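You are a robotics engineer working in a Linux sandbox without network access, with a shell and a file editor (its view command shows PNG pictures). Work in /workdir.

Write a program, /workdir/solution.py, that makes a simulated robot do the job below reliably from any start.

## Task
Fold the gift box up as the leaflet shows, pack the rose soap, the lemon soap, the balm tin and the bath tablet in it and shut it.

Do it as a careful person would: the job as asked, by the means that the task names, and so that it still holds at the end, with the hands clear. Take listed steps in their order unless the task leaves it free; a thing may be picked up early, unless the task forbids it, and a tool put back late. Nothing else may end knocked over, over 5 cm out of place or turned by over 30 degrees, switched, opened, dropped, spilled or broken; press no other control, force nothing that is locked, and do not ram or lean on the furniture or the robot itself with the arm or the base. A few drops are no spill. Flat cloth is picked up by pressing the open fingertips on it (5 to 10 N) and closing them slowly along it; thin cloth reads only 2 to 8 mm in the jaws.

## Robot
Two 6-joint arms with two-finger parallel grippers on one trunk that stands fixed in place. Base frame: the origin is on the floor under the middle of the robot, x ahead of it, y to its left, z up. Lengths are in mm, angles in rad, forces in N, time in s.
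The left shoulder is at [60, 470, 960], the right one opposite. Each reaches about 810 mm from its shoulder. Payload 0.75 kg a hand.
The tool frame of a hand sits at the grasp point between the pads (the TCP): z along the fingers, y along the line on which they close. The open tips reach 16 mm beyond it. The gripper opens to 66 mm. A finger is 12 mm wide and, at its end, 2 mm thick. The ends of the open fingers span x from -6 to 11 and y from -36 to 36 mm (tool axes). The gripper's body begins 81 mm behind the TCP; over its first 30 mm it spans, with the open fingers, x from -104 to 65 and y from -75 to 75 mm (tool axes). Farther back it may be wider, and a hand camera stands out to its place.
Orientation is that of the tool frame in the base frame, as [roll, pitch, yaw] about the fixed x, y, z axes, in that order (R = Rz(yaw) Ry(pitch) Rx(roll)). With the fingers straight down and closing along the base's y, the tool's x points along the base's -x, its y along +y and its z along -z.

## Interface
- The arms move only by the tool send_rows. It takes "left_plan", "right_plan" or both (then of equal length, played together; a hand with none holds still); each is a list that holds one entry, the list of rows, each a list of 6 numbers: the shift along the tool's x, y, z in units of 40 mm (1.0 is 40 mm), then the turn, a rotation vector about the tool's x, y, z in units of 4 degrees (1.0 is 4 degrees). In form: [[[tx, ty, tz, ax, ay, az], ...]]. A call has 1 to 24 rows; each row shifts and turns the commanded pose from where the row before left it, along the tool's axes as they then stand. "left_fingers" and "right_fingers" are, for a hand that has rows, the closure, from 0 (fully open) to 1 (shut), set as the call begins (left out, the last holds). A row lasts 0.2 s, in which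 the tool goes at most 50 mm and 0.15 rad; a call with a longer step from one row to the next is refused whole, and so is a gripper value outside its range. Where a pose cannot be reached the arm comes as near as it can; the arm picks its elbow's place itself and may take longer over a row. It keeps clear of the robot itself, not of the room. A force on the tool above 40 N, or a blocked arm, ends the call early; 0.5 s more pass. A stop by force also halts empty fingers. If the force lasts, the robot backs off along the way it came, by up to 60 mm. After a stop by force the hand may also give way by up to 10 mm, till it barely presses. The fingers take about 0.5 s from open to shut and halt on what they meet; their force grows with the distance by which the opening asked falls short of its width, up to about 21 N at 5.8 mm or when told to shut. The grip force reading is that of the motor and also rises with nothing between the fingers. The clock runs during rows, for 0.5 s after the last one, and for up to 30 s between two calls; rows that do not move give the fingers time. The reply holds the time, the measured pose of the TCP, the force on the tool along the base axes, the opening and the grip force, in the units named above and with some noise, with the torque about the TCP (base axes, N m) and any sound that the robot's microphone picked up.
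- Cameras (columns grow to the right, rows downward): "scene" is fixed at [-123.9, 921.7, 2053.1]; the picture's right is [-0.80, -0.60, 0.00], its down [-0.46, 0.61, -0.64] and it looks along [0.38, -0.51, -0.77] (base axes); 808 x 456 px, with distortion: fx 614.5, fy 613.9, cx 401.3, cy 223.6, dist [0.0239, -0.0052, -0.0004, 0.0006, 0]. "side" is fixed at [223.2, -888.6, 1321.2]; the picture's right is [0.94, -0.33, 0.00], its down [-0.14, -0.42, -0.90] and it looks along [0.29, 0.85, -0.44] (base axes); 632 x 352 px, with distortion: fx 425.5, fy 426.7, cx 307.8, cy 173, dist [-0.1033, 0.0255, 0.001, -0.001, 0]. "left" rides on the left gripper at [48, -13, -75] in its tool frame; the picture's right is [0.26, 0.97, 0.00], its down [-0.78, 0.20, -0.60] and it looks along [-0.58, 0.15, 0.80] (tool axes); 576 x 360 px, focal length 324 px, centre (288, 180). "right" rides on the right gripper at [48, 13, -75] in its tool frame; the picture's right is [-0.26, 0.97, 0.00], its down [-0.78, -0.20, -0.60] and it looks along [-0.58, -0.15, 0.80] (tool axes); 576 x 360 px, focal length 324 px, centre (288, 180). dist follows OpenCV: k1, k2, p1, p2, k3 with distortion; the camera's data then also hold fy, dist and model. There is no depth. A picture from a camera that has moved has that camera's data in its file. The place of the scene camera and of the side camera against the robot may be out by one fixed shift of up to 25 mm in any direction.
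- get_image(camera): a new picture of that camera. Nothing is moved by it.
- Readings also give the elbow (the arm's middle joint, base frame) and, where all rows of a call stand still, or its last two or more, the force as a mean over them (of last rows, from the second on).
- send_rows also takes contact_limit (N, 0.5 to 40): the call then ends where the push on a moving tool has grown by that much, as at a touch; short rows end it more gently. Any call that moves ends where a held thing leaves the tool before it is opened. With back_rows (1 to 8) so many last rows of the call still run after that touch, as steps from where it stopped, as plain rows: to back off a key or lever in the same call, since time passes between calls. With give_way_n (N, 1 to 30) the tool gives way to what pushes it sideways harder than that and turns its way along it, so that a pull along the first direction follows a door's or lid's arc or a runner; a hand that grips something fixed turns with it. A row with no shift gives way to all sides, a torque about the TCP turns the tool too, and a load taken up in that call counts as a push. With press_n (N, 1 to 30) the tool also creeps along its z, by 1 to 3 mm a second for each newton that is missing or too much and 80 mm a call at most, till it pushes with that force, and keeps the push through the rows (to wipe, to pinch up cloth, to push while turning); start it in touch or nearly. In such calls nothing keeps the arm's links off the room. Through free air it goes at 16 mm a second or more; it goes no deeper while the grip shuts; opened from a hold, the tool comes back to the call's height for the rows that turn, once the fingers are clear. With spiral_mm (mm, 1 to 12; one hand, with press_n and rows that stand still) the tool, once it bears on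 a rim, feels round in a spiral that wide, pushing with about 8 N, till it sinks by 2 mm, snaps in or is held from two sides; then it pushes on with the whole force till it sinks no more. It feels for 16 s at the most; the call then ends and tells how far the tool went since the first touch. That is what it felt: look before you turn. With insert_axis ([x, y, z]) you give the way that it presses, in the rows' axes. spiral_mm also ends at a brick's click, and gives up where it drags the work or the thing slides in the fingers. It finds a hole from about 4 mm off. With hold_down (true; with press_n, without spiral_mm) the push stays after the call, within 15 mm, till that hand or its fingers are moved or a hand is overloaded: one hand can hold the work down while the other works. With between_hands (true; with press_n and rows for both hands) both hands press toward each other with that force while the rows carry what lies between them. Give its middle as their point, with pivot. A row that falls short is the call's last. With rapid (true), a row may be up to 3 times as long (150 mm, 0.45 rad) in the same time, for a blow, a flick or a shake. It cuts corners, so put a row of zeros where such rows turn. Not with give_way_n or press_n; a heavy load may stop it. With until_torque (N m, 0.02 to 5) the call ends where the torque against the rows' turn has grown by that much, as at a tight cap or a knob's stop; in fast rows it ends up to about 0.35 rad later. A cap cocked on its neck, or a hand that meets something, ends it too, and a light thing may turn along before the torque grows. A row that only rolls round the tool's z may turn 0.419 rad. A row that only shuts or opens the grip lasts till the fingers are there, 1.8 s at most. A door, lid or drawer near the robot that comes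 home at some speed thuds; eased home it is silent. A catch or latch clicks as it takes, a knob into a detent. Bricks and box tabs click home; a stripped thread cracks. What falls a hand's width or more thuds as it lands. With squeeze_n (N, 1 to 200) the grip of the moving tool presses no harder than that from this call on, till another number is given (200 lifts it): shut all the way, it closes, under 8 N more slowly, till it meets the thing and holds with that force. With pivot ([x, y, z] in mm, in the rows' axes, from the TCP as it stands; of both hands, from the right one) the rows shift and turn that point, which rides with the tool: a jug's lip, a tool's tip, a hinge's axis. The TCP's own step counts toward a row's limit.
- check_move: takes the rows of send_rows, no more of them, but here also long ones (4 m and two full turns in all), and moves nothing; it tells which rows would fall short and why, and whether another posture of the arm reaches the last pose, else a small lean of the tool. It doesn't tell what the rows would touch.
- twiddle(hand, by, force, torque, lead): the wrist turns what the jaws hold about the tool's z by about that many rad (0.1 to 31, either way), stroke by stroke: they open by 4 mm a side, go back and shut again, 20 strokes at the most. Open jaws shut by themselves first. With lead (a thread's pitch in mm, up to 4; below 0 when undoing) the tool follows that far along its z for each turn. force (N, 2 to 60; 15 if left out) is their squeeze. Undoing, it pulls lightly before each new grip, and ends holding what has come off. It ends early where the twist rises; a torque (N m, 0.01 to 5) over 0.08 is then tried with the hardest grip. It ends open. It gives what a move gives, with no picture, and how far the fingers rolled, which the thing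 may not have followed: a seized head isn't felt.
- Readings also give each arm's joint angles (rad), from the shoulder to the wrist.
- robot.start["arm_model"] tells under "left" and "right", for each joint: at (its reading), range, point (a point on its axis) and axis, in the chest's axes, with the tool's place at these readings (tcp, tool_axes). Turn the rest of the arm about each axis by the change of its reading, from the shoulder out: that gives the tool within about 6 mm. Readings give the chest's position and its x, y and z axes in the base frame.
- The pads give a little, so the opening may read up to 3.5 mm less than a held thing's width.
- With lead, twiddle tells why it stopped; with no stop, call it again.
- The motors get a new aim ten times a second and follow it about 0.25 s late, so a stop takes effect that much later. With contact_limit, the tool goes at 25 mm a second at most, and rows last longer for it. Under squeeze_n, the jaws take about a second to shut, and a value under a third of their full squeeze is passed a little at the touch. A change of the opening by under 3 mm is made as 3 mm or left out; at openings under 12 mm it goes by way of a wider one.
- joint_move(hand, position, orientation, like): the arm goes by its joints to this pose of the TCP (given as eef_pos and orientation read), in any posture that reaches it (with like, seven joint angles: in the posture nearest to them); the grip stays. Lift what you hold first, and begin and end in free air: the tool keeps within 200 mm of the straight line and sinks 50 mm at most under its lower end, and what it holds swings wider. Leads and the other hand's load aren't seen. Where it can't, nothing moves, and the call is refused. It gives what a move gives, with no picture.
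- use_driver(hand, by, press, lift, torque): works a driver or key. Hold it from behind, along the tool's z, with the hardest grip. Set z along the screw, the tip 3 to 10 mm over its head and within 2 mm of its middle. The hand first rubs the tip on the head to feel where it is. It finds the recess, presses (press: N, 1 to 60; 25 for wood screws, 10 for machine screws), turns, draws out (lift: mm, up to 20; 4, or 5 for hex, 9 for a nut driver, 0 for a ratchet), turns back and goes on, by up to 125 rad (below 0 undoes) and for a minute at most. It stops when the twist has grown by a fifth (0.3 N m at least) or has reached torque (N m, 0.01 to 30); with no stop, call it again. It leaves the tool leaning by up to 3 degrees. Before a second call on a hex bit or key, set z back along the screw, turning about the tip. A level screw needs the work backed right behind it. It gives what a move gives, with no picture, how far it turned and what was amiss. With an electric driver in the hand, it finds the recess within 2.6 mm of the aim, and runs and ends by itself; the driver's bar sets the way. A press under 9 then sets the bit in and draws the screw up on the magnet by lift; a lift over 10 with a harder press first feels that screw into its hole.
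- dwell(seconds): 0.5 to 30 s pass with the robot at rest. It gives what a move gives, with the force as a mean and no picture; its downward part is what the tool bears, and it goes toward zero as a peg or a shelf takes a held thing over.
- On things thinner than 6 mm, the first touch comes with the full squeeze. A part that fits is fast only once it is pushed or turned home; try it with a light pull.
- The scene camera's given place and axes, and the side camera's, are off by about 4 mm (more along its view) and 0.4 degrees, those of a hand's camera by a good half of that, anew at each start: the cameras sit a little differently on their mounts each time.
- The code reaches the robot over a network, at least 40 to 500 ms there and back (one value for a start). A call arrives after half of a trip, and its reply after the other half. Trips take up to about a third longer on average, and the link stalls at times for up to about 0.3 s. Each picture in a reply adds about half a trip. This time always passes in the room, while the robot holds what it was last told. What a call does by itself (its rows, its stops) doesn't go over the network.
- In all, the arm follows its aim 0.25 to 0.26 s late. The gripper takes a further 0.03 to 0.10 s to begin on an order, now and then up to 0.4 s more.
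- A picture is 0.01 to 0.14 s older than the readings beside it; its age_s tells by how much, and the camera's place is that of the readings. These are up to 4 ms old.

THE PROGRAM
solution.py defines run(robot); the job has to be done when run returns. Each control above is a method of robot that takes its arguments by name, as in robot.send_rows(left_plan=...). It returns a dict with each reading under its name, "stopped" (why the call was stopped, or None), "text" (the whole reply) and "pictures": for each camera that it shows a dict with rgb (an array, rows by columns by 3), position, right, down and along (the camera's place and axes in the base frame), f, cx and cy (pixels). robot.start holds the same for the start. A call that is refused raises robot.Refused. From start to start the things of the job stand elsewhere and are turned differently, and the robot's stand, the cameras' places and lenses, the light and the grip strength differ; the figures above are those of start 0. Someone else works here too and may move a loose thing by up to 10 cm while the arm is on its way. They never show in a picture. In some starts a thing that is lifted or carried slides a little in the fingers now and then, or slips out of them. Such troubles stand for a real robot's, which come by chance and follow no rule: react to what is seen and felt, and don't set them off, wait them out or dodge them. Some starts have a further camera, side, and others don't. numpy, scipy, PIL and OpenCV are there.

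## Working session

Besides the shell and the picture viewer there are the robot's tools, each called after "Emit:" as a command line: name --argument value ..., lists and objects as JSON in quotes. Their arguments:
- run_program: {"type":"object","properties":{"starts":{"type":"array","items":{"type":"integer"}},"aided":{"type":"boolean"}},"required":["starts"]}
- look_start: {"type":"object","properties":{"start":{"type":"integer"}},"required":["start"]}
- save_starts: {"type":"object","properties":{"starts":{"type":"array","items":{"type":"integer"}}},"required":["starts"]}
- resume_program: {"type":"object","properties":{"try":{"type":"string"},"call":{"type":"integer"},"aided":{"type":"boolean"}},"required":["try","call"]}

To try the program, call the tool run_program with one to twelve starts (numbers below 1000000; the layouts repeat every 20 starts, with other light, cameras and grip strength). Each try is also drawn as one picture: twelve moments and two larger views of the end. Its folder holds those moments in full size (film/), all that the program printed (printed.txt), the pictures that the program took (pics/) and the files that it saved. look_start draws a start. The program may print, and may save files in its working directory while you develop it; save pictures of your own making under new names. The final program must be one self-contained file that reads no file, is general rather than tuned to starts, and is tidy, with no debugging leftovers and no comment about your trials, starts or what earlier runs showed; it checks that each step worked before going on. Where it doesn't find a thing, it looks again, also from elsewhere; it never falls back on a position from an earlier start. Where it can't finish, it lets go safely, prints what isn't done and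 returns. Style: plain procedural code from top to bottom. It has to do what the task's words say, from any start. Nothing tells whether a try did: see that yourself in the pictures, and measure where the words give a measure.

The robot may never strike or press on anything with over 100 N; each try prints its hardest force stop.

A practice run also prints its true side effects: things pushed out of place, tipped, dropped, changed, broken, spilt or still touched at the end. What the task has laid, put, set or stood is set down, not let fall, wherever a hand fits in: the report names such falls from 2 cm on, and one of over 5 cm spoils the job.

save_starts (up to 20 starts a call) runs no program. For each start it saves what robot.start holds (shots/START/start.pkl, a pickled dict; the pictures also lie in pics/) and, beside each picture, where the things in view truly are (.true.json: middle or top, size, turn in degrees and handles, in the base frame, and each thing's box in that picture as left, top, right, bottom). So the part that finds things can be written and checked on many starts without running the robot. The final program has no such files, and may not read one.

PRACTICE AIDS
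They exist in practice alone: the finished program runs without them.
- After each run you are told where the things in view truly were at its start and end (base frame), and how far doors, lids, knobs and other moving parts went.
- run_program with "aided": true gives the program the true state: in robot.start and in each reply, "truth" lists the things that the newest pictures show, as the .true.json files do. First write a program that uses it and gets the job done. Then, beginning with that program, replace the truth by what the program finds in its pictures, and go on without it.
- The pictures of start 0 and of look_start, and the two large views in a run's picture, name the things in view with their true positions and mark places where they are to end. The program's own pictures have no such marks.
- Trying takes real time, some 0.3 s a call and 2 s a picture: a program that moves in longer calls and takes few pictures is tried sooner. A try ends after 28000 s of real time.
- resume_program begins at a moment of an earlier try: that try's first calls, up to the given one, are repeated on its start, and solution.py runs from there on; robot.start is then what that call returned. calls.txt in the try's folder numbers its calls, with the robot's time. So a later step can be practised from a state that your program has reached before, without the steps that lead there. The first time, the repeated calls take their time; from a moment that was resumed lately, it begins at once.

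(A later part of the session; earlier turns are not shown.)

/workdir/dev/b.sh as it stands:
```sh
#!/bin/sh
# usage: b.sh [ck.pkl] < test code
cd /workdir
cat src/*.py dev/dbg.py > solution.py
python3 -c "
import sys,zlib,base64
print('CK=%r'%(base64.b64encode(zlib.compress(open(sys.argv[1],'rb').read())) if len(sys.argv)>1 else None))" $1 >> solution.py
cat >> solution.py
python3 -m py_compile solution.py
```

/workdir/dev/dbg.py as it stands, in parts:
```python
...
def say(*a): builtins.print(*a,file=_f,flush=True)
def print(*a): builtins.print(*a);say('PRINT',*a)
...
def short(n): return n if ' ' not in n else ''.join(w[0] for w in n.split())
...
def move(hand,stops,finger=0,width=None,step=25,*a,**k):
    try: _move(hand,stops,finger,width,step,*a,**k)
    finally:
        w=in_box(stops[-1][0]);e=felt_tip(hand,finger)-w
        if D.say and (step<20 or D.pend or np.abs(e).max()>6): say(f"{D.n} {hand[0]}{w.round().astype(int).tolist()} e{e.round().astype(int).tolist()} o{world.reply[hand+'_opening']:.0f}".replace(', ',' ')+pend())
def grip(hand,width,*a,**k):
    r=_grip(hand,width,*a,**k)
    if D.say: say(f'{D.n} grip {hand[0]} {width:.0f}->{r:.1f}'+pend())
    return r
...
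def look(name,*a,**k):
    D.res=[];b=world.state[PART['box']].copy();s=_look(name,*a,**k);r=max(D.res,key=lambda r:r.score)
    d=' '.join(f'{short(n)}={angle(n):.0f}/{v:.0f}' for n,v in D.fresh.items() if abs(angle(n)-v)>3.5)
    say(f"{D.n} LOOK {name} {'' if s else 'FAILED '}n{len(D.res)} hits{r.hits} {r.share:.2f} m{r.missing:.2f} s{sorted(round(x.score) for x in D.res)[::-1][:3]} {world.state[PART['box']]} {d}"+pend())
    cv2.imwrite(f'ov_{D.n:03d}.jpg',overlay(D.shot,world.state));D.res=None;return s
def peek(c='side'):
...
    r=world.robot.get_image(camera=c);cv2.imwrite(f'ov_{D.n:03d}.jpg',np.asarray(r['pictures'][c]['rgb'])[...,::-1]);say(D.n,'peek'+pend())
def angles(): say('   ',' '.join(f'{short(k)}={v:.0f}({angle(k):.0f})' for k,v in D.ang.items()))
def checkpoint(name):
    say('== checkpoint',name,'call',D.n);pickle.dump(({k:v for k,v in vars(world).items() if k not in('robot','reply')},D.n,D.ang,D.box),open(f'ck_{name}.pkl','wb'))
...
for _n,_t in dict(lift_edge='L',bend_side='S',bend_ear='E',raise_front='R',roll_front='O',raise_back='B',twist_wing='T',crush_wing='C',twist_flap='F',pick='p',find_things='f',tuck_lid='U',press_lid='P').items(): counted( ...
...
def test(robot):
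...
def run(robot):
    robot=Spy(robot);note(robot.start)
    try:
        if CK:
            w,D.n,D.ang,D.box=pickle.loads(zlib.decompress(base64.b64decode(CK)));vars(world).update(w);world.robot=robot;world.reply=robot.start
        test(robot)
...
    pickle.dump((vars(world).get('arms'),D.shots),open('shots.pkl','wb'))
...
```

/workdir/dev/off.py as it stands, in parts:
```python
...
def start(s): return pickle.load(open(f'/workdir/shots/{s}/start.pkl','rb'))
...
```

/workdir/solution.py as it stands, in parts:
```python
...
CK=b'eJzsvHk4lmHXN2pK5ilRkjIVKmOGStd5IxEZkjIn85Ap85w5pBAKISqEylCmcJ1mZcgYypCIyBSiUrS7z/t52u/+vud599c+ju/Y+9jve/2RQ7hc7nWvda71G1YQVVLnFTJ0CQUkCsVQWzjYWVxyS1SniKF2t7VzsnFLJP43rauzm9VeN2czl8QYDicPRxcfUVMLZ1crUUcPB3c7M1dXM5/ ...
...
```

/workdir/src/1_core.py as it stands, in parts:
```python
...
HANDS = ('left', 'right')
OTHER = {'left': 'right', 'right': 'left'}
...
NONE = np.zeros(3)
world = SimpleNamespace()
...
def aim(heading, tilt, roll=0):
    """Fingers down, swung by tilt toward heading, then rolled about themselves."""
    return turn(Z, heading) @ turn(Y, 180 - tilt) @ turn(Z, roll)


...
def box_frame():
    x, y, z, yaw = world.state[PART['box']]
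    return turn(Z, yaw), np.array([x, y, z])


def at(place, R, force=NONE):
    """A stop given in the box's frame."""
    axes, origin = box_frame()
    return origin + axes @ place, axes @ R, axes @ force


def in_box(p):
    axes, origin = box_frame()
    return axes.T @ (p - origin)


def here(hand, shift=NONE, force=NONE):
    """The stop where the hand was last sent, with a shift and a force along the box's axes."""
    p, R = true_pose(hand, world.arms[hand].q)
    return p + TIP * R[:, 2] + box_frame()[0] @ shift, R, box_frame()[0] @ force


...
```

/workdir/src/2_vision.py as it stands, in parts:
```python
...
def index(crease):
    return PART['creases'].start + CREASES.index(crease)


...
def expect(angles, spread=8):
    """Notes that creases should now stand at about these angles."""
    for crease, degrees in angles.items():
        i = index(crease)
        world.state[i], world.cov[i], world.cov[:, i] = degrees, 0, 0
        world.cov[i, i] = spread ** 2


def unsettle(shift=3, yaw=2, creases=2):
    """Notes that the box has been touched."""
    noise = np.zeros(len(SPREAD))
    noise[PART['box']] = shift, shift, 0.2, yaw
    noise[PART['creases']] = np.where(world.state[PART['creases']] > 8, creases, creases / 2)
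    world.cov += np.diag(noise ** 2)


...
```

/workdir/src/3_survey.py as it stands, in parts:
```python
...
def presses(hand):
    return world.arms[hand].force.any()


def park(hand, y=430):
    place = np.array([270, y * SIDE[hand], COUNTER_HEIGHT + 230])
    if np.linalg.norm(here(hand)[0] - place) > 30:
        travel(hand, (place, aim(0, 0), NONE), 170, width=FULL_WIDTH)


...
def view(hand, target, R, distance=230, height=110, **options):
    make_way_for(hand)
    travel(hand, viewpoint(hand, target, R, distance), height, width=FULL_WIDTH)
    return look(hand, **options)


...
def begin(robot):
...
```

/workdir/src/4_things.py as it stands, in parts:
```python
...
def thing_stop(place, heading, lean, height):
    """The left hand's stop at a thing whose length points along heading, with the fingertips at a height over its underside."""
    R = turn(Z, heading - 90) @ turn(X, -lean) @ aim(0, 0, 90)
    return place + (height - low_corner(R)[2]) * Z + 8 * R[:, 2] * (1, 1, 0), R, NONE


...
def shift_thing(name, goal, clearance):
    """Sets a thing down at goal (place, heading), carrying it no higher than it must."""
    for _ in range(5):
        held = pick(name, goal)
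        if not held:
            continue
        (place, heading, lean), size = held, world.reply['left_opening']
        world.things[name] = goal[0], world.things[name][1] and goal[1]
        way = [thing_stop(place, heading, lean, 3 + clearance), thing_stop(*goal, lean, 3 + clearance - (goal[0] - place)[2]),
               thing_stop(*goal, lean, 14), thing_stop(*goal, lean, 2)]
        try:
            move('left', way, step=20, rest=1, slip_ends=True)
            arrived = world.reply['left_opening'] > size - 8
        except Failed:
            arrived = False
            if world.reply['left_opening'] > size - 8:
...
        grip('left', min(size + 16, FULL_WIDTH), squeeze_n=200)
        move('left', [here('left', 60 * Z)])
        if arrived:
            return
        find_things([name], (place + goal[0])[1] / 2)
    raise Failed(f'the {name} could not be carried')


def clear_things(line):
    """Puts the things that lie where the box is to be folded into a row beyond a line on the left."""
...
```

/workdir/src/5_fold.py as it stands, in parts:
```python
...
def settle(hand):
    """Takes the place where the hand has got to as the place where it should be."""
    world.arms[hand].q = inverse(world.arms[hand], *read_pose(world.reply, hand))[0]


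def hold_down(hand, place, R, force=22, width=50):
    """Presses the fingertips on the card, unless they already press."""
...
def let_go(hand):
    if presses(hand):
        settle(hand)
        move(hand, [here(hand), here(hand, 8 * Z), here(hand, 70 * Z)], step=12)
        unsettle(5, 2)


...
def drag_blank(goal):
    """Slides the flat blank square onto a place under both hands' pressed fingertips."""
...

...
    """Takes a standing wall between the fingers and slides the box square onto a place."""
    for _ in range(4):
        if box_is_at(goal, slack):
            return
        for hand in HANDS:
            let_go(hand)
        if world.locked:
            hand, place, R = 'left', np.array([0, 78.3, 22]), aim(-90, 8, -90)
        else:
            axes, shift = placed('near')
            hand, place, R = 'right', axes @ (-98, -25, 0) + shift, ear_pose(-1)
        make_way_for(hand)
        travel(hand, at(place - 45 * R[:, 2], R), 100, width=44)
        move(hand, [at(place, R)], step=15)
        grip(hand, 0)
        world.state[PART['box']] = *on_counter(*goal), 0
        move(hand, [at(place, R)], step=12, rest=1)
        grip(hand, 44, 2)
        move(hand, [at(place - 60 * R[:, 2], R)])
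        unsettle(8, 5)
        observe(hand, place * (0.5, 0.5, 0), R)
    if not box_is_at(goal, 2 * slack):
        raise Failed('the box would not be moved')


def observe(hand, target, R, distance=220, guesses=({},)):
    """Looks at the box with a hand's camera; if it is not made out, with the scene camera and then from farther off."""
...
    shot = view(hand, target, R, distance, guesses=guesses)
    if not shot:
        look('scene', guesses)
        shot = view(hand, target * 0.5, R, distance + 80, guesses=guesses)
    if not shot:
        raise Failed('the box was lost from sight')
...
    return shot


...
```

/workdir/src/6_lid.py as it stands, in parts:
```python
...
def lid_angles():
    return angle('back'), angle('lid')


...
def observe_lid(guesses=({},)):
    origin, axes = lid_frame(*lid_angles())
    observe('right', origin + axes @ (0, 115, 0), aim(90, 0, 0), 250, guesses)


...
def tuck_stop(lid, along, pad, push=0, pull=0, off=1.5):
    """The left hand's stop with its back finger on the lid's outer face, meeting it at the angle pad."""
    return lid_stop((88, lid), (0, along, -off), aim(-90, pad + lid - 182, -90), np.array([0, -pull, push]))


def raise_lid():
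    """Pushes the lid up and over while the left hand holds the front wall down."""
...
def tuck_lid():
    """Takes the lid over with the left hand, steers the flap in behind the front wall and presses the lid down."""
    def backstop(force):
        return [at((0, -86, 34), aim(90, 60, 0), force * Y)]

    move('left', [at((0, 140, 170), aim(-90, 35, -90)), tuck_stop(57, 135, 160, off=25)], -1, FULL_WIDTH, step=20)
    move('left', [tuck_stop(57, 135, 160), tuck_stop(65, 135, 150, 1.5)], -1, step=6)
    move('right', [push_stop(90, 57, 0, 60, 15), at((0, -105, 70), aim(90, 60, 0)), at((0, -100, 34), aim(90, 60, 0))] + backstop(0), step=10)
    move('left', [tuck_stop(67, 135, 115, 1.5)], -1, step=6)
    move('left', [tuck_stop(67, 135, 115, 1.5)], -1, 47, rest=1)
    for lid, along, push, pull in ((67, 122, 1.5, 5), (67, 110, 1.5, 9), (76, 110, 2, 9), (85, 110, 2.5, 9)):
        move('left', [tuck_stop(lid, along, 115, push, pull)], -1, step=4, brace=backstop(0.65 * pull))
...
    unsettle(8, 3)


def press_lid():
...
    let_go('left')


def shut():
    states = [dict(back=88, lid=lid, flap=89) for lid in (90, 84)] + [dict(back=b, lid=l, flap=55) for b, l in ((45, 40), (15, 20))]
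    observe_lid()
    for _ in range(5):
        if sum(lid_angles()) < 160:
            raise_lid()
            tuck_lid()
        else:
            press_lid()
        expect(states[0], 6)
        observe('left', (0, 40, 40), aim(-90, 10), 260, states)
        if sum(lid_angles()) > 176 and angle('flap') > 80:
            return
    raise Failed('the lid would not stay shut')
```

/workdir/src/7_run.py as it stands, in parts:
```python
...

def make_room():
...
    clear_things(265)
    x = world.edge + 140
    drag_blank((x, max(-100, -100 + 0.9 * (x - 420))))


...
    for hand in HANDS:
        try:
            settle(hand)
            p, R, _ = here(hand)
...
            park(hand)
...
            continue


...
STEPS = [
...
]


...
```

View /workdir/v/a.png

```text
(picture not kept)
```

```bash
cd /workdir; python3 - <<'E'
s=open('src/6_lid.py').read()
old=s[s.index("    move('left', [tuck_stop(85, 125, 105, 3)]"):s.index("def shut():")]
new='''    move('left', [tuck_stop(86, 110, 96, 3)], -1, step=4, brace=backstop(0))
    move('left', [tuck_stop(92, 110, 90, 6)], -1, step=4, rest=1)
    move('left', [tuck_stop(90, 110, 90, off=off) for off in (4, 70)], -1, step=8, brace=[at((0, -125, 60), aim(90, 60, 0))])
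    unsettle(8, 3)


def press_lid():
    """Presses the lid home with the fingertips half on it and half on the front wall, so that it ends flush."""
    hold_down('left', np.array([0, 73, 46]), aim(-90, 0), 14)
    let_go('left')


'''
open('src/6_lid.py','w').write(s.replace(old,new))

s=open('src/4_things.py').read()
old=s[s.index("        try:\n            move('left', way"):s.index("        grip('left', min(size + 16")]
new='''        try:
            move('left', way, step=20, rest=1, slip_ends=True)
            arrived = world.reply['left_opening'] > size - 8
        except Failed:
            arrived = False
            if world.reply['left_opening'] > size - 8:
                move('left', [way[0], thing_stop(place, heading, lean, 2)], step=12, rest=1)
'''
open('src/4_things.py','w').write(s.replace(old,new))

s=open('src/5_fold.py').read()
s=s.replace("""    target = np.array(target, float)
    shot = view(""","""    target, before = np.array(target, float), box_frame()[1]
    shot = view(""")
s=s.replace("""        raise Failed('the box was lost from sight')
""","""        raise Failed('the box was lost from sight')
    if presses(OTHER[hand]) and np.linalg.norm(box_frame()[1] - before) > 30:
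        raise Failed('the box has moved')
""")
s=s.replace("def carry(goal, slack=12):","def carry(goal, slack):")
open('src/5_fold.py','w').write(s)

s=open('src/7_run.py').read()
old=s[s.index('def work_place'):]
new='''def make_room():
    """Clears the toiletries away from the folding place and slides the blank there."""
    clear_things(265)
    x = world.edge + 140
    drag_blank((x, max(-100, -100 + 0.9 * (x - 420))))


def withdraw():
    """Opens both hands and takes them away from the box."""
    for hand in HANDS:
        try:
            settle(hand)
            p, R, _ = here(hand)
            move(hand, [(p, R, NONE)])
            grip(hand, max(world.reply[hand + '_opening'], 50), squeeze_n=200)
            if in_box(p)[2] < 150:
                move(hand, [(p - 50 * R[:, 2], R, NONE)], step=12)
            park(hand)
        except (Failed, world.robot.Refused):
            continue


# What is to be done; the y to which the box is shifted for it and by how much it may be off; and how it is done.
STEPS = [
    ('finding everything', None, survey, ()),
    ('making room', None, make_room, ()),
    ('the near side', None, fold_side, ('near', -1)),
    ('the far side', (-90, 14), fold_side, ('far', 1)),
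    ('the back ears', (-90, 25), fold_ears, ('right', -1)),
    ('the front ears', (-38, 12), fold_ears, ('left', 1)),
    ('the front wall', (-38, 22), fold_front, ()),
    ('the back wall', (-45, 16), fold_back, ()),
    ('the near wing', (-45, 25), fold_wing, (-1,)),
    ('the far wing', (-45, 25), fold_wing, (1,)),
    ('the flap', (-45, 30), fold_flap, ()),
    ('packing', (40, 15), pack, ()),
    ('shutting', (40, 25), shut, ()),
]


def do(place, step, arguments):
    """Runs one step, starting it afresh after a mishap. Returns what went wrong last, or None if it worked."""
    trouble = None
    for attempt in range(3):
        try:
            if attempt and step is not survey:
                unsettle(10, 5, 8)
                look('scene')
            if place:
                y, slack = place
                carry((np.clip(390, world.edge + (90 if y > 0 else 50), world.edge + 140), y), slack)
            step(*arguments)
            return None
        except (Failed, world.robot.Refused) as error:
            trouble = error
            withdraw()
    return trouble


def run(robot):
    begin(robot)
    for number, (_, *step) in enumerate(STEPS):
        trouble = do(*step)
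        if trouble:
            print(f'Stopped, since {trouble}. Not done:', ', '.join(name for name, *_ in STEPS[number:]))
            return
    withdraw()
    print('The box is folded, packed and shut.')
'''
open('src/7_run.py','w').write(s.replace(old,new))

s=open('dev/dbg.py').read()
s=s.replace("def run(robot):\n    robot=Spy","""_s=open('sum.txt','w');D.c=[];D.t=0
def brief(*a): builtins.print(*a,file=_s,flush=True);say('##',*a)
def counted(name,tag):
    f=globals()[name]
    def g(*a,**k): D.c.append(tag);say('--',name,*[x for x in a if isinstance(x,(str,int))]);return f(*a,**k)
    globals()[name]=g
for _n,_t in dict(lift_edge='L',bend_side='S',bend_ear='E',raise_front='R',roll_front='O',raise_back='B',twist_wing='T',crush_wing='C',twist_flap='F',pick='p',find_things='f',tuck_lid='U',press_lid='P').items(): counted(_n,_t)
_Failed=Failed
class Failed(_Failed):
    def __init__(s,m): super().__init__(m);D.c.append(f'<{D.n}:{m}>');say('FAILED',m)
_do=do;_run=run;_begin=begin
def do(place,step,arguments):
    D.c=[];n=D.n;r=_do(place,step,arguments);k=[i for i,s in enumerate(STEPS) if s[2] is step and s[3]==arguments][0]
    brief(f"{k}@{D.n}:{''.join(D.c)}");checkpoint(str(k+1));return r
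def rest_from(k,to=99):
    for name,*step in STEPS[k:to]:
        if do(*step): return
def final():
    a=D.ang;bad={short(k):round(v) for k,v in a.items() if abs(v-dict(top=83,inner=96).get(k,90))>3}
    brief('END t%d'%world.reply['time_s'],'back %.0f lid %.0f flap %.0f'%tuple(a.get(k,0) for k in('back','lid','flap')),bad)
def test(robot):
    _run(robot);final()
def run(robot):
    robot=Spy""").replace("except Exception: say(traceback.format_exc()[-900:]);peek('scene')","except Exception: brief(traceback.format_exc()[-900:]);peek('scene')")
s=s.replace("def peek(c='side'):\n","def peek(c='side'):\n    c=c if c in world.robot.start['pictures'] or CK else 'scene'\n")
open('dev/dbg.py','w').write(s)
E
cat > dev/s.sh <<'E'
#!/bin/sh
# summary of the last N runs
cd /workdir; for d in $(ls -d runs/* | tail -${1:-1}); do echo "$d: $(cat $d/sum.txt | tr '\n' ' ')"; done
E
sh dev/b.sh runs/086_start5/ck_packed.pkl <<'E'
def test(robot):
    rest_from(12);withdraw();final()
E
```

```text
(no output)
```

Emit:
resume_program --try "086_start5" --call 360 --aided true

```text
start 5: the program ran to its end; ended at 891 s after 34 calls; force stops 0; side effects: none; picture: runs/088_start5/film.png
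truly, at the start (base frame, mm): gift box middle [410.0, -100.0, 839.0], turned 180.0 degrees; rose soap middle [441.0, 216.0, 847.0], turned -105.0 degrees; gift box inside top [410.0, -102.0, 841.0], turned 180.0 degrees; lemon soap middle [341.0, 139.0, 847.0], turned -80.0 degrees; balm tin middle [426.0, 142.0, 847.0], turned -7.0 degrees; bath tablet middle [355.0, 224.0, 847.0], turned -4.0 degrees; gift box right front ear middle [312.0, 5.0, 839.0], turned to -0.0 degrees (shut 90.0, open 0.0); gift box right side middle [312.0, -100.0, 839.0], turned to 0.0 degrees (shut 90.0, open 0.0); gift box front wall middle [410.0, 3.0, 839.0], turned to -0.0 degrees (shut 90.0, open 0.0); gift box wall top middle [410.0, 28.0, 839.0], turned to 0.0 degrees (shut 90.0, open 0.0); gift box inner wall middle [410.0, 52.0, 839.0], turned to 0.0 degrees (shut 90.0, open 0.0); gift box right back ear middle [312.0, -203.0, 839.0], turned to 0.0 degrees (shut 90.0, open 0.0); UV steriliser start button middle [543.0, 300.0, 868.0], slid to -0.0 (shut 0.0, open 2.0); gift box back wall middle [410.0, -204.0, 839.0], turned to -0.0 degrees (shut 90.0, open 0.0); gift box left front ear middle [508.0, 5.0, 839.0], turned to -0.0 degrees (shut 90.0, open 0.0); gift box left side middle [508.0, -100.0, 839.0], turned to 0.0 degrees (shut 90.0, open 0.0)
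truly, at the end (base frame, mm): gift box middle [386.0, 48.0, 839.0], turned -179.0 degrees; rose soap middle [416.0, 17.0, 850.0], turned -89.0 degrees; gift box inside top [386.0, 46.0, 841.0], turned -179.0 degrees; lemon soap middle [357.0, 14.0, 850.0], turned -89.0 degrees; balm tin middle [354.0, 73.0, 850.0], turned -6.0 degrees; bath tablet middle [417.0, 76.0, 850.0], turned -3.0 degrees; wax pot's bail middle [575.0, -430.0, 899.0], turned to -0.0 degrees (shut 0.0, open 180.0); UV steriliser start button middle [548.0, 299.0, 868.0], slid to -0.0 (shut 0.0, open 2.0); UV steriliser lid middle [602.0, 370.0, 905.0], turned to -0.0 degrees (shut 0.0, open 105.0); gift box wall top middle [385.0, 126.0, 883.0], turned to 83.6 degrees (shut 90.0, open 0.0); gift box front wall middle [385.0, 130.0, 861.0], turned to 89.3 degrees (shut 90.0, open 0.0); gift box inner wall middle [385.0, 122.0, 862.0], turned to 95.4 degrees (shut 90.0, open 0.0); gift box lid flap middle [385.0, 118.0, 859.0], turned to 86.0 degrees (shut 90.0, open 0.0); wax pot middle [610.0, -430.0, 871.0], turned -90.0 degrees; UV steriliser middle [603.0, 370.0, 868.0], turned -89.0 degrees; nail drawer middle [450.0, -408.0, 703.0], slid to 0.0 (shut 0.0, open 360.0)
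truly, parts that move: gift box right front ear turns from 90 (shut) to 0 (open) degrees: -0 at the start, -0 to 89.5 on the way, 89.5 at the end; gift box right side turns from 90 (shut) to 0 (open) degrees: 0 at the start, 0 to 89.5 on the way, 89.5 at the end; gift box front wall turns from 90 (shut) to 0 (open) degrees: -0 at the start, -0 to 89.4 on the way, 89.3 at the end; gift box wall top turns from 90 (shut) to 0 (open) degrees: 0 at the start, 0 to 83.6 on the way, 83.6 at the end; gift box inner wall turns from 90 (shut) to 0 (open) degrees: 0 at the start, 0 to 95.5 on the way, 95.4 at the end; gift box right back ear turns from 90 (shut) to 0 (open) degrees: 0 at the start, 0 to 91.8 on the way, 91.3 at the end; UV steriliser start button slides from 0 (shut) to 2 (open) mm: -0 at the start, -0 to -0 on the way, -0 at the end; gift box back wall turns from 90 (shut) to 0 (open) degrees: -0 at the start, -0 to 90.6 on the way, 88.5 at the end
```

```bash
cd /workdir; tail -22 $(ls -d runs/* | tail -1)/out.txt
```

```text
366 l[0 71 52] e[1 1 2] o50
368 r[0 -198 55] e[1 1 -2] o50 lid=21 back=22
370 r[0 -16 92] e[0 1 -5] o50 lid=46 back=73 lid=61 back=91
372 l[1 153 119] e[1 2 -2] o50 fbe=90 nbe=90
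-- tuck_lid
374 l[0 13 143] e[3 3 -2] o66 lid=64 flap=64
375 l[0 37 107] e[2 4 -4] o66 flap=51
376 r[0 -86 34] e[2 1 0] o50 lid=66
377 l[0 39 103] e[3 2 -2] o66
379 l[0 27 98] e[1 0 -2] o47 box(390,49 y2 t0) flap=80
380 l[0 16 93] e[-1 -1 -4] o48 box(388,50 y2 t0) back=86 flap=115 lid=70
381 l[0 22 76] e[-2 -3 -1] o48 lid=79
382 l[0 26 60] e[-5 -3 -4] o48 box(384,49 y2 t0) lid=88
383 l[0 26 58] e[-3 -4 2] o50 box(386,47 y1 t0) flap=96 lid=86
384 l[0 27 46] e[-2 1 -4] o47 back=89 flap=86 fbe=92 lid=94 nbe=92
385 l[0 24 118] e[1 1 0] o47
389 LOOK left n4 hits249 0.89 m0.07 s[122, 102, -309] [382.   44.9 837.8   1.2] top=80/84 inner=99/95 nfe=86/90 lid=86/94
## 12@389:U
== checkpoint 13 call 389
391 grip l 66->66.0
394 grip r 66->65.8
## END t890 back 89 lid 94 flap 86 {'flap': 86, 'lid': 94}
```

```bash
cd /workdir; python3 - <<'E'
s=open('src/6_lid.py').read()
s=s.replace("""    move('left', [tuck_stop(92, 110, 90, 6)], -1, step=4, rest=1)
    move('left', [tuck_stop(90, 110, 90, off=off) for off in (4, 70)]""","""    move('left', [tuck_stop(88, 110, 90, 4)], -1, step=4, rest=1)
    move('left', [tuck_stop(86, 110, 90, off=off) for off in (4, 60)]""")
old=s[s.index("def shut():"):]
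new='''def shut():
    states = [dict(back=88, lid=lid, flap=89) for lid in (91, 85)] + [dict(back=b, lid=l, flap=55) for b, l in ((45, 40), (15, 20))]
    observe_lid([{}] + states)
    for _ in range(6):
        tucked = sum(lid_angles()) > 160
        if tucked:
            press_lid()
        else:
            raise_lid()
            tuck_lid()
        expect(states[0], 6)
        observe('left', (0, 40, 40), aim(-90, 10), 260, states)
        if tucked and sum(lid_angles()) > 175:
            return
    raise Failed('the lid would not stay shut')


'''
open('src/6_lid.py','w').write(s.replace(old,new))
E
sh dev/b.sh </dev/null
```

```text
(no output)
```

Emit:
run_program --starts '[0,4,11,15]' --aided true

```text
start 0: the program ran to its end; ended at 1136 s after 441 calls; force stops 0; side effects: none; picture: runs/089_start0/film.png
truly, at the start (base frame, mm): gift box middle [532.0, -156.0, 839.0], turned -173.0 degrees; rose soap middle [555.0, 175.0, 847.0], turned -71.0 degrees; gift box inside top [532.0, -158.0, 841.0], turned -173.0 degrees; lemon soap middle [451.0, 73.0, 847.0], turned -69.0 degrees; balm tin middle [529.0, 85.0, 847.0], turned -6.0 degrees; bath tablet middle [468.0, 184.0, 847.0], turned 10.0 degrees; gift box right side middle [435.0, -168.0, 839.0], turned to 0.0 degrees (shut 90.0, open 0.0); gift box right front ear middle [422.0, -64.0, 839.0], turned to -0.0 degrees (shut 90.0, open 0.0); gift box right back ear middle [448.0, -270.0, 839.0], turned to 0.0 degrees (shut 90.0, open 0.0); gift box front wall middle [519.0, -53.0, 839.0], turned to -0.0 degrees (shut 90.0, open 0.0); gift box wall top middle [516.0, -29.0, 839.0], turned to 0.0 degrees (shut 90.0, open 0.0); gift box inner wall middle [513.0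, -4.0, 839.0], turned to 0.0 degrees (shut 90.0, open 0.0); gift box back wall middle [545.0, -258.0, 839.0], turned to -0.0 degrees (shut 90.0, open 0.0); gift box right lid wing middle [470.0, -370.0, 839.0], turned to 0.0 degrees (shut 90.0, open 0.0); gift box left side middle [630.0, -144.0, 839.0], turned to 0.0 degrees (shut 90.0, open 0.0); gift box lid middle [558.0, -356.0, 839.0], turned to 0.0 degrees (shut 90.0, open 0.0)
truly, at the end (base frame, mm): gift box middle [412.0, -26.0, 840.0], turned -179.0 degrees; rose soap middle [529.0, 293.0, 847.0], turned -89.0 degrees; gift box inside top [412.0, -28.0, 841.0], turned -179.0 degrees; lemon soap middle [399.0, 290.0, 847.0], turned -90.0 degrees; balm tin middle [464.0, 293.0, 847.0], turned -26.0 degrees; bath tablet middle [591.0, 292.0, 847.0], turned 10.0 degrees; gift box lid flap middle [415.0, -321.0, 840.0], turned to 0.0 degrees (shut 90.0, open 0.0); gift box right lid wing middle [325.0, -231.0, 840.0], turned to 0.1 degrees (shut 90.0, open 0.0); gift box lid middle [414.0, -227.0, 839.0], turned to 0.0 degrees (shut 90.0, open 0.0); gift box right back ear middle [348.0, -114.0, 868.0], turned to 67.8 degrees (shut 90.0, open 0.0); gift box left lid wing middle [502.0, -229.0, 840.0], turned to 0.1 degrees (shut 90.0, open 0.0); gift box back wall middle [413.0, -129.0, 840.0], turned to -0.0 degrees (shut 90.0, open 0.0); gift box inner wall middle [410.0, 120.0, 862.0], turned to 3.3 degrees (shut 90.0, open 0.0); gift box left back ear middle [476.0, -113.0, 868.0], turned to 67.9 degrees (shut 90.0, open 0.0); gift box wall top middle [411.0, 101.0, 846.0], turned to 31.2 degrees (shut 90.0, open 0.0); wax pot's bail middle [675.0, -480.0, 899.0], turned to -0.0 degrees (shut 0.0,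 open 180.0)
truly, parts that move: gift box right side turns from 90 (shut) to 0 (open) degrees: 0 at the start, 0 to 153.7 on the way, 66.4 at the end; gift box right front ear turns from 90 (shut) to 0 (open) degrees: -0 at the start, -50.3 to 164.4 on the way, 85.6 at the end; gift box right back ear turns from 90 (shut) to 0 (open) degrees: 0 at the start, -50.2 to 166.4 on the way, 67.8 at the end; gift box front wall turns from 90 (shut) to 0 (open) degrees: -0 at the start, -0 to 6 on the way, 5.7 at the end; gift box wall top turns from 90 (shut) to 0 (open) degrees: 0 at the start, -0.1 to 65.5 on the way, 31.2 at the end; gift box inner wall turns from 90 (shut) to 0 (open) degrees: 0 at the start, 0 to 15 on the way, 3.3 at the end; gift box back wall turns from 90 (shut) to 0 (open) degrees: -0 at the start, -0.1 to 0.4 on the way, -0 at the end; gift box right lid wing turns from 90 (shut) to 0 (open) degrees: 0 at the start, 0 to 0.1 on the way, 0.1 at the end
Stopped, since the front wall would not lock. Not done: the front wall, the back wall, the near wing, the far wing, the flap, packing, shutting

start 4: the program ran to its end; ended at 716 s after 332 calls; force stops 1, the hardest at 40 N; side effects: none; picture: runs/089_start4/film.png
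truly, at the start (base frame, mm): gift box middle [335.0, -254.0, 839.0], turned -169.0 degrees; rose soap middle [393.0, 54.0, 847.0], turned -87.0 degrees; gift box inside top [335.0, -255.0, 841.0], turned -169.0 degrees; lemon soap middle [304.0, -17.0, 847.0], turned -83.0 degrees; balm tin middle [404.0, -11.0, 847.0], turned 5.0 degrees; bath tablet middle [320.0, 83.0, 847.0], turned -5.0 degrees; gift box inner wall middle [307.0, -104.0, 839.0], turned to 0.0 degrees (shut 90.0, open 0.0); gift box front wall middle [316.0, -152.0, 839.0], turned to -0.0 degrees (shut 90.0, open 0.0); gift box wall top middle [311.0, -128.0, 839.0], turned to 0.0 degrees (shut 90.0, open 0.0); gift box right front ear middle [219.0, -168.0, 839.0], turned to -0.0 degrees (shut 90.0, open 0.0); gift box right side middle [238.0, -272.0, 839.0], turned to 0.0 degrees (shut 90.0, open 0.0); gift box left front ear middle [412.0, -132.0, 839.0], turned to -0.0 degrees (shut 90.0, open 0.0); UV steriliser start button middle [493.0, 150.0, 868.0], slid to -0.0 (shut 0.0, open 2.0); gift box left side middle [431.0, -236.0, 839.0], turned to 0.0 degrees (shut 90.0, open 0.0); gift box back wall middle [354.0, -355.0, 839.0], turned to -0.0 degrees (shut 90.0, open 0.0); gift box right back ear middle [258.0, -373.0, 839.0], turned to 0.0 degrees (shut 90.0, open 0.0)
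truly, at the end (base frame, mm): gift box middle [303.0, -70.0, 840.0], turned 166.0 degrees; rose soap middle [377.0, 288.0, 847.0], turned -91.0 degrees; gift box inside top [303.0, -72.0, 841.0], turned 166.0 degrees; lemon soap middle [247.0, 288.0, 847.0], turned -90.0 degrees; balm tin middle [311.0, 291.0, 847.0], turned 7.0 degrees; bath tablet middle [442.0, 289.0, 847.0], turned -6.0 degrees; gift box lid flap middle [234.0, -357.0, 840.0], turned to 0.1 degrees (shut 90.0, open 0.0); gift box left lid wing middle [342.0, -289.0, 840.0], turned to 0.1 degrees (shut 90.0, open 0.0); gift box lid middle [256.0, -266.0, 840.0], turned to -0.0 degrees (shut 90.0, open 0.0); gift box right lid wing middle [170.0, -248.0, 840.0], turned to 0.1 degrees (shut 90.0, open 0.0); wax pot's bail middle [525.0, -580.0, 899.0], turned to -0.0 degrees (shut 0.0, open 180.0); gift box left back ear middle [375.0, -193.0, 840.0], turned to 0.7 degrees (shut 90.0, open 0.0); gift box back wall middle [279.0, -170.0, 840.0], turned to 0.0 degrees (shut 90.0, open 0.0); gift box right back ear middle [197.0, -150.0, 860.0], turned to -11.5 degrees (shut 90.0, open 0.0); spectacles middle [580.0, -450.0, 848.0], turned -90.0 degrees; steamer nozzle middle [646.0, -350.0, 1003.0], turned to -0.0 degrees (shut 0.0, open 30.0)
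truly, parts that move: gift box inner wall turns from 90 (shut) to 0 (open) degrees: 0 at the start, 0 to 0.1 on the way, -0 at the end; gift box front wall turns from 90 (shut) to 0 (open) degrees: -0 at the start, -0 to 0.3 on the way, 0.1 at the end; gift box wall top turns from 90 (shut) to 0 (open) degrees: 0 at the start, -0.1 to 0 on the way, -0.1 at the end; gift box right front ear turns from 90 (shut) to 0 (open) degrees: -0 at the start, -27.7 to 0.1 on the way, -11.3 at the end; gift box right side turns from 90 (shut) to 0 (open) degrees: 0 at the start, 0 to 145.4 on the way, 81.7 at the end; gift box left front ear turns from 90 (shut) to 0 (open) degrees: -0 at the start, -0 to 0.2 on the way, 0.2 at the end; UV steriliser start button slides from 0 (shut) to 2 (open) mm: -0 at the start, -0 to -0 on the way, -0 at the end; gift box left side turns from 90 (shut) to 0 (open) degrees: 0 at the start, 0 to 12.8 on the way, 0.6 at the end
Stopped, since the far side would not stand. Not done: the far side, the back ears, the front ears, the front wall, the back wall, the near wing, the far wing, the flap, packing, shutting

start 11: the program ran to its end; ended at 1149 s after 520 calls; force stops 3, the hardest at 44 N; side effects: none; picture: runs/089_start11/film.png
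truly, at the start (base frame, mm): gift box middle [379.0, -99.0, 839.0], turned 164.0 degrees; rose soap middle [429.0, 284.0, 847.0], turned -80.0 degrees; gift box inside top [378.0, -101.0, 841.0], turned 164.0 degrees; lemon soap middle [345.0, 170.0, 847.0], turned -99.0 degrees; balm tin middle [458.0, 175.0, 847.0], turned -3.0 degrees; bath tablet middle [348.0, 273.0, 847.0], turned -23.0 degrees; gift box right side middle [284.0, -72.0, 839.0], turned to -0.0 degrees (shut 90.0, open 0.0); gift box right front ear middle [314.0, 29.0, 839.0], turned to -0.0 degrees (shut 90.0, open 0.0); gift box right back ear middle [256.0, -171.0, 839.0], turned to 0.0 degrees (shut 90.0, open 0.0); gift box front wall middle [407.0, 0.0, 839.0], turned to -0.0 degrees (shut 90.0, open 0.0); gift box wall top middle [414.0, 24.0, 839.0], turned to -0.0 degrees (shut 90.0, open 0.0); gift box back wall middle [350.0, -198.0, 839.0], turned to -0.0 degrees (shut 90.0, open 0.0); gift box inner wall middle [421.0, 48.0, 839.0], turned to 0.0 degrees (shut 90.0, open 0.0); gift box left side middle [473.0, -126.0, 839.0], turned to 0.0 degrees (shut 90.0, open 0.0); gift box right lid wing middle [237.0, -271.0, 839.0], turned to 0.0 degrees (shut 90.0, open 0.0); gift box left front ear middle [502.0, -25.0, 839.0], turned to -0.0 degrees (shut 90.0, open 0.0)
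truly, at the end (base frame, mm): gift box middle [372.0, -49.0, 840.0], turned 178.0 degrees; rose soap middle [429.0, 284.0, 847.0], turned -80.0 degrees; gift box inside top [372.0, -51.0, 841.0], turned 178.0 degrees; lemon soap middle [425.0, 345.0, 847.0], turned -90.0 degrees; balm tin middle [488.0, 300.0, 847.0], turned -4.0 degrees; bath tablet middle [348.0, 273.0, 847.0], turned -23.0 degrees; gift box lid flap middle [360.0, -343.0, 840.0], turned to 0.0 degrees (shut 90.0, open 0.0); gift box right lid wing middle [275.0, -249.0, 840.0], turned to 0.0 degrees (shut 90.0, open 0.0); gift box lid middle [364.0, -250.0, 839.0], turned to 0.0 degrees (shut 90.0, open 0.0); gift box left lid wing middle [452.0, -257.0, 840.0], turned to 0.0 degrees (shut 90.0, open 0.0); wax pot's bail middle [575.0, -380.0, 899.0], turned to -0.0 degrees (shut 0.0, open 180.0); UV steriliser start button middle [543.0, 350.0, 868.0], slid to -0.0 (shut 0.0, open 2.0); gift box right back ear middle [312.0, -133.0, 864.0], turned to 69.3 degrees (shut 90.0, open 0.0); UV steriliser lid middle [599.0, 420.0, 905.0], turned to -0.0 degrees (shut 0.0, open 105.0); gift box back wall middle [368.0, -152.0, 840.0], turned to -0.0 degrees (shut 90.0, open 0.0); gift box left back ear middle [425.0, -139.0, 863.0], turned to 68.1 degrees (shut 90.0, open 0.0)
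truly, parts that move: gift box right side turns from 90 (shut) to 0 (open) degrees: -0 at the start, -0 to 153.6 on the way, 81.9 at the end; gift box right front ear turns from 90 (shut) to 0 (open) degrees: -0 at the start, -50 to 164.4 on the way, 85.2 at the end; gift box right back ear turns from 90 (shut) to 0 (open) degrees: 0 at the start, -50 to 165.5 on the way, 69.3 at the end; gift box front wall turns from 90 (shut) to 0 (open) degrees: -0 at the start, -0 to 93.6 on the way, 53.5 at the end; gift box wall top turns from 90 (shut) to 0 (open) degrees: -0 at the start, -5 to 61.2 on the way, 12.8 at the end; gift box back wall turns from 90 (shut) to 0 (open) degrees: -0 at the start, -0.2 to 1 on the way, -0 at the end; gift box inner wall turns from 90 (shut) to 0 (open) degrees: 0 at the start, -0.4 to 125 on the way, 73.4 at the end; gift box left side turns from 90 (shut) to 0 (open) degrees: 0 at the start, 0 to 151.4 on the way, 83.5 at the end
Stopped, since the left hand was stopped (stopped in row 9 (left hand): the force on the tool passed its limit at 44 N (the readings are from after the stop); the commanded pose is now the measured one). Not done: the front wall, the back wall, the near wing, the far wing, the flap, packing, shutting

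start 15: the program ran to its end; ended at 1051 s after 473 calls; force stops 0; side effects: none; picture: runs/089_start15/film.png
truly, at the start (base frame, mm): gift box middle [483.0, -256.0, 839.0], turned 173.0 degrees; rose soap middle [501.0, 58.0, 847.0], turned -84.0 degrees; gift box inside top [483.0, -258.0, 841.0], turned 173.0 degrees; lemon soap middle [409.0, -14.0, 847.0], turned -92.0 degrees; balm tin middle [491.0, -19.0, 847.0], turned -10.0 degrees; bath tablet middle [410.0, 87.0, 847.0], turned -19.0 degrees; gift box right side middle [385.0, -245.0, 839.0], turned to 0.0 degrees (shut 90.0, open 0.0); gift box right front ear middle [398.0, -140.0, 839.0], turned to -0.0 degrees (shut 90.0, open 0.0); gift box right back ear middle [373.0, -347.0, 839.0], turned to 0.0 degrees (shut 90.0, open 0.0); gift box front wall middle [495.0, -154.0, 839.0], turned to -0.0 degrees (shut 90.0, open 0.0); gift box wall top middle [498.0, -129.0, 839.0], turned to 0.0 degrees (shut 90.0, open 0.0); gift box back wall middle [471.0, -359.0, 839.0], turned to -0.0 degrees (shut 90.0, open 0.0); gift box inner wall middle [501.0, -105.0, 839.0], turned to 0.0 degrees (shut 90.0, open 0.0); gift box right lid wing middle [371.0, -449.0, 839.0], turned to 0.0 degrees (shut 90.0, open 0.0); gift box left side middle [580.0, -268.0, 839.0], turned to 0.0 degrees (shut 90.0, open 0.0); UV steriliser start button middle [594.0, 150.0, 868.0], slid to -0.0 (shut 0.0, open 2.0)
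truly, at the end (base frame, mm): gift box middle [390.0, 45.0, 839.0], turned -179.0 degrees; rose soap middle [419.0, 12.0, 850.0], turned -89.0 degrees; gift box inside top [390.0, 43.0, 841.0], turned -179.0 degrees; lemon soap middle [358.0, 11.0, 850.0], turned -89.0 degrees; balm tin middle [357.0, 70.0, 850.0], turned -44.0 degrees; bath tablet middle [417.0, 72.0, 850.0], turned -18.0 degrees; gift box wall top middle [388.0, 123.0, 883.0], turned to 80.6 degrees (shut 90.0, open 0.0); gift box right front ear middle [339.0, 122.0, 861.0], turned to 89.5 degrees (shut 90.0, open 0.0); gift box front wall middle [388.0, 127.0, 861.0], turned to 89.4 degrees (shut 90.0, open 0.0); gift box inner wall middle [388.0, 120.0, 862.0], turned to 98.3 degrees (shut 90.0, open 0.0); gift box lid flap middle [389.0, 115.0, 866.0], turned to 87.6 degrees (shut 90.0, open 0.0); gift box left front ear middle [438.0, 124.0, 861.0], turned to 89.5 degrees (shut 90.0, open 0.0); wax pot's bail middle [625.0, -580.0, 899.0], turned to -0.0 degrees (shut 0.0, open 180.0)
truly, parts that move: gift box right side turns from 90 (shut) to 0 (open) degrees: 0 at the start, 0 to 159.5 on the way, 89 at the end; gift box right front ear turns from 90 (shut) to 0 (open) degrees: -0 at the start, -74.1 to 165.6 on the way, 89.5 at the end; gift box right back ear turns from 90 (shut) to 0 (open) degrees: 0 at the start, -68.3 to 167.7 on the way, 89.3 at the end; gift box front wall turns from 90 (shut) to 0 (open) degrees: -0 at the start, -0 to 91.3 on the way, 89.4 at the end; gift box wall top turns from 90 (shut) to 0 (open) degrees: 0 at the start, -0.1 to 96.3 on the way, 80.6 at the end; gift box back wall turns from 90 (shut) to 0 (open) degrees: -0 at the start, -0 to 90.6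 on the way, 87.3 at the end; gift box inner wall turns from 90 (shut) to 0 (open) degrees: 0 at the start, -0.3 to 111.1 on the way, 98.3 at the end; gift box right lid wing turns from 90 (shut) to 0 (open) degrees: 0 at the start, 0 to 172 on the way, 90 at the end
The box is folded, packed and shut.
```

```bash
cd /workdir; sh dev/s.sh 4
```

```text
runs/089_start0: 0@28:f 1@78:pppp 2@109:LLS 3@148:LLS 4@179:EE 5@219:EE 6@441:LRRRRRRRR<285:the front wall would not lock>RRRRRRRRR<359:the front wall would not lock>RRRRRRRRR<433:the front wall would not lock> END t1136 back 0 lid 0 flap 0 {'near': 66, 'nbe': 68, 'nfe': 86, 'far': 68, 'fbe': 68, 'ffe': 85, 'inner': 4, 'top': 31, 'front': 6} 
runs/089_start11: 0@31:f 1@84:pfp 2@106:LS 3@146:LLS 4@177:EE 5@217:EE 6@520:LLLLLLROO<319:the left hand was stopped (stopped in row 9 (left hand): the force on the tool passed its limit at 40 N (the readings are from after the stop); the commanded pose is now the measured one)>O<347:the left hand was stopped (stopped in row 8 (left hand): the force on the tool passed its limit at 42 N (the readings are from after the stop); the commanded pose is now the measured one)>OOOOO<512:the left hand was stopped (stopped in row 9 (left hand): the force on the tool passed its limit at 44 N (the readings are from after the stop); the commanded pose is now the measured one)> END t1148 back 0 lid 0 flap 0 {'near': 82, 'nbe': 69, 'nfe': 85, 'far': 84, 'fbe': 68, 'inner': 73, 'top': 13, 'front': 54} 
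runs/089_start15: 0@30:f 1@80:pppp 2@120:LLLS 3@167:LLLS 4@198:EE 5@238:EE 6@306:LRRRRRO 7@330:LB 8@351:TC 9@372:TC 10@385:F 11@434:pppp 12@468:UP END t1050 back 86 lid 92 flap 88 {'back': 86} 
runs/089_start4: 0@28:f 1@78:pppp 2@132:LLLSS<118:the right hand was stopped (stopped in row 22 (right hand): the force on the tool passed its limit at 40 N (the readings are from after the stop); the commanded pose is now the measured one)> 3@332:LLLLLL<191:the right hand was stopped (stopped in row 3 (right hand): the arm was blocked (hand on something outside); the commanded pose is now the measured one)>LLLLLL<256:the right hand was stopped (stopped in row 1 (right hand): the arm was blocked (hand on something outside); the commanded pose is now the measured one)>LLLLLL<324:the far side would not stand> END t716 back 0 lid 0 flap 0 {'near': 82, 'nbe': -12, 'nfe': -12, 'far': 1} 
```

```bash
cd /workdir; sed -n '/checkpoint 6/,$p' runs/089_start0/out.txt | head -34 | cut -c1-170; echo; sed -n '/checkpoint 6/,/checkpoint 7/p' runs/089_start15/out.txt | grep -v "^.* LOOK" | sed -n '9,20p;30,60p' | cut -c1-150
```

```text
== checkpoint 6 call 219
220 l[-129 124 163] e[0 0 0] o66 box(405,-38 y-1 t0)
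221 LOOK left n6 hits232 0.72 m0.02 s[161, 118, 57] [398.  -39.  837.9  -0.8] 
-- lift_edge left top 7
223 l[0 170 0] e[-5 2 -2] o51
224 l[0 172 0] e[-4 0 -1] o52
225 l[0 168 16] e[-4 0 2] o53 inner=9 top=10 front=3
226 l[0 157 33] e[-4 0 0] o52 inner=15 top=33 front=-0
227 l[0 148 41] e[-4 -1 0] o51 top=49
228 l[0 135 46] e[-4 -1 0] o51 top=66
229 l[0 165 45] e[-1 0 0] o50 inner=2 top=31
231 LOOK left n6 hits243 0.75 m0.02 s[173, 171, 169] [398.6 -38.9 837.9  -0.9] 
-- raise_front
233 l[0 178 3] e[-1 1 2] o24 top=23
235 l[0 48 60] e[-10 -5 -7] o24 front=2 top=31
236 l[0 130 82] e[0 0 1] o24
238 LOOK left n6 hits240 0.77 m0.02 s[168, 168, 168] [398.9 -38.8 837.9  -0.5] top=26/31
-- raise_front
240 l[0 178 3] e[-1 0 2] o24 top=25 front=0
242 l[0 48 60] e[-12 -4 -6] o24 front=2 top=31 box(407,-37 y-1 t0)
243 l[0 130 82] e[1 0 2] o24
245 LOOK left n6 hits258 0.78 m0.02 s[184, 181, 180] [399.2 -38.9 837.8  -0.4] top=25/31
-- raise_front
247 l[0 178 3] e[-1 -1 2] o24 top=24 front=0
249 l[0 48 60] e[-10 -5 -6] o24 front=3 top=31
250 l[0 130 82] e[0 -1 2] o24
252 LOOK left n6 hits251 0.79 m0.02 s[184, 183, 183] [399.7 -37.9 837.9  -0.4] 
-- raise_front
254 l[0 178 3] e[0 1 3] o24 top=24 front=0
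256 l[0 48 60] e[-10 -6 -6] o24 front=3 top=31
257 l[0 130 82] e[-1 0 1] o24
259 LOOK left n6 hits239 0.76 m0.02 s[171, 170, 169] [400.  -37.7 837.9  -0.3] 
-- raise_front
261 l[0 178 3] e[0 0 3] o24 top=24 front=0

248 l[0 167 45] e[1 0 1] o50 inner=0 top=32
-- raise_front
252 l[0 178 3] e[0 0 2] o24 top=25
254 l[0 48 60] e[-10 -5 -6] o24 front=12 top=32
255 l[0 130 82] e[0 0 0] o24
-- raise_front
259 l[0 178 3] e[1 3 2] o24 inner=3 top=41 front=-0
261 l[0 48 60] e[-11 -4 -6] o24 front=17 top=32 inner=0
262 l[0 130 82] e[0 0 0] o24
-- raise_front
266 l[0 178 3] e[-1 0 1] o24
268 l[0 48 60] e[-11 -4 -7] o24 front=19
-- roll_front
287 l[0 50 62] e[-1 2 -2] o50 top=57 inner=7 front=90 nfe=97 ffe=97
288 l[0 44 46] e[-1 5 -1] o43 top=60 inner=31 nfe=99 ffe=99
289 l[0 45 35] e[-5 8 -18] o39 inner=53 top=88 front=88 nfe=90 ffe=90 far=89 near=89
290 l[0 49 28] e[-6 6 -18] o35 inner=56 top=93
291 l[0 54 22] e[-7 5 -16] o30 inner=61 top=96
292 l[0 60 17] e[-7 0 -11] o24
293 l[0 67 15] e[-7 -1 -8] o19 inner=85 top=81
294 l[0 73 14] e[-7 -1 -7] o12 inner=105 front=89 top=70
295 l[0 78 13] e[-7 2 -7] o8 inner=108 top=72
296 grip l 18->18.2 top=70
297 l[0 78 28] e[-1 1 1] o18
298 grip l 0->8.5 inner=111
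299 l[0 78 12] e[0 2 5] o10 top=82 inner=99 !!heard: click, click
300 grip l 0->8.2
302 grip l 30->30.2
306 r[-5 -23 79] e[1 1 0] o0
## 6@306:LRRRRRO
== checkpoint 7 call 306
```

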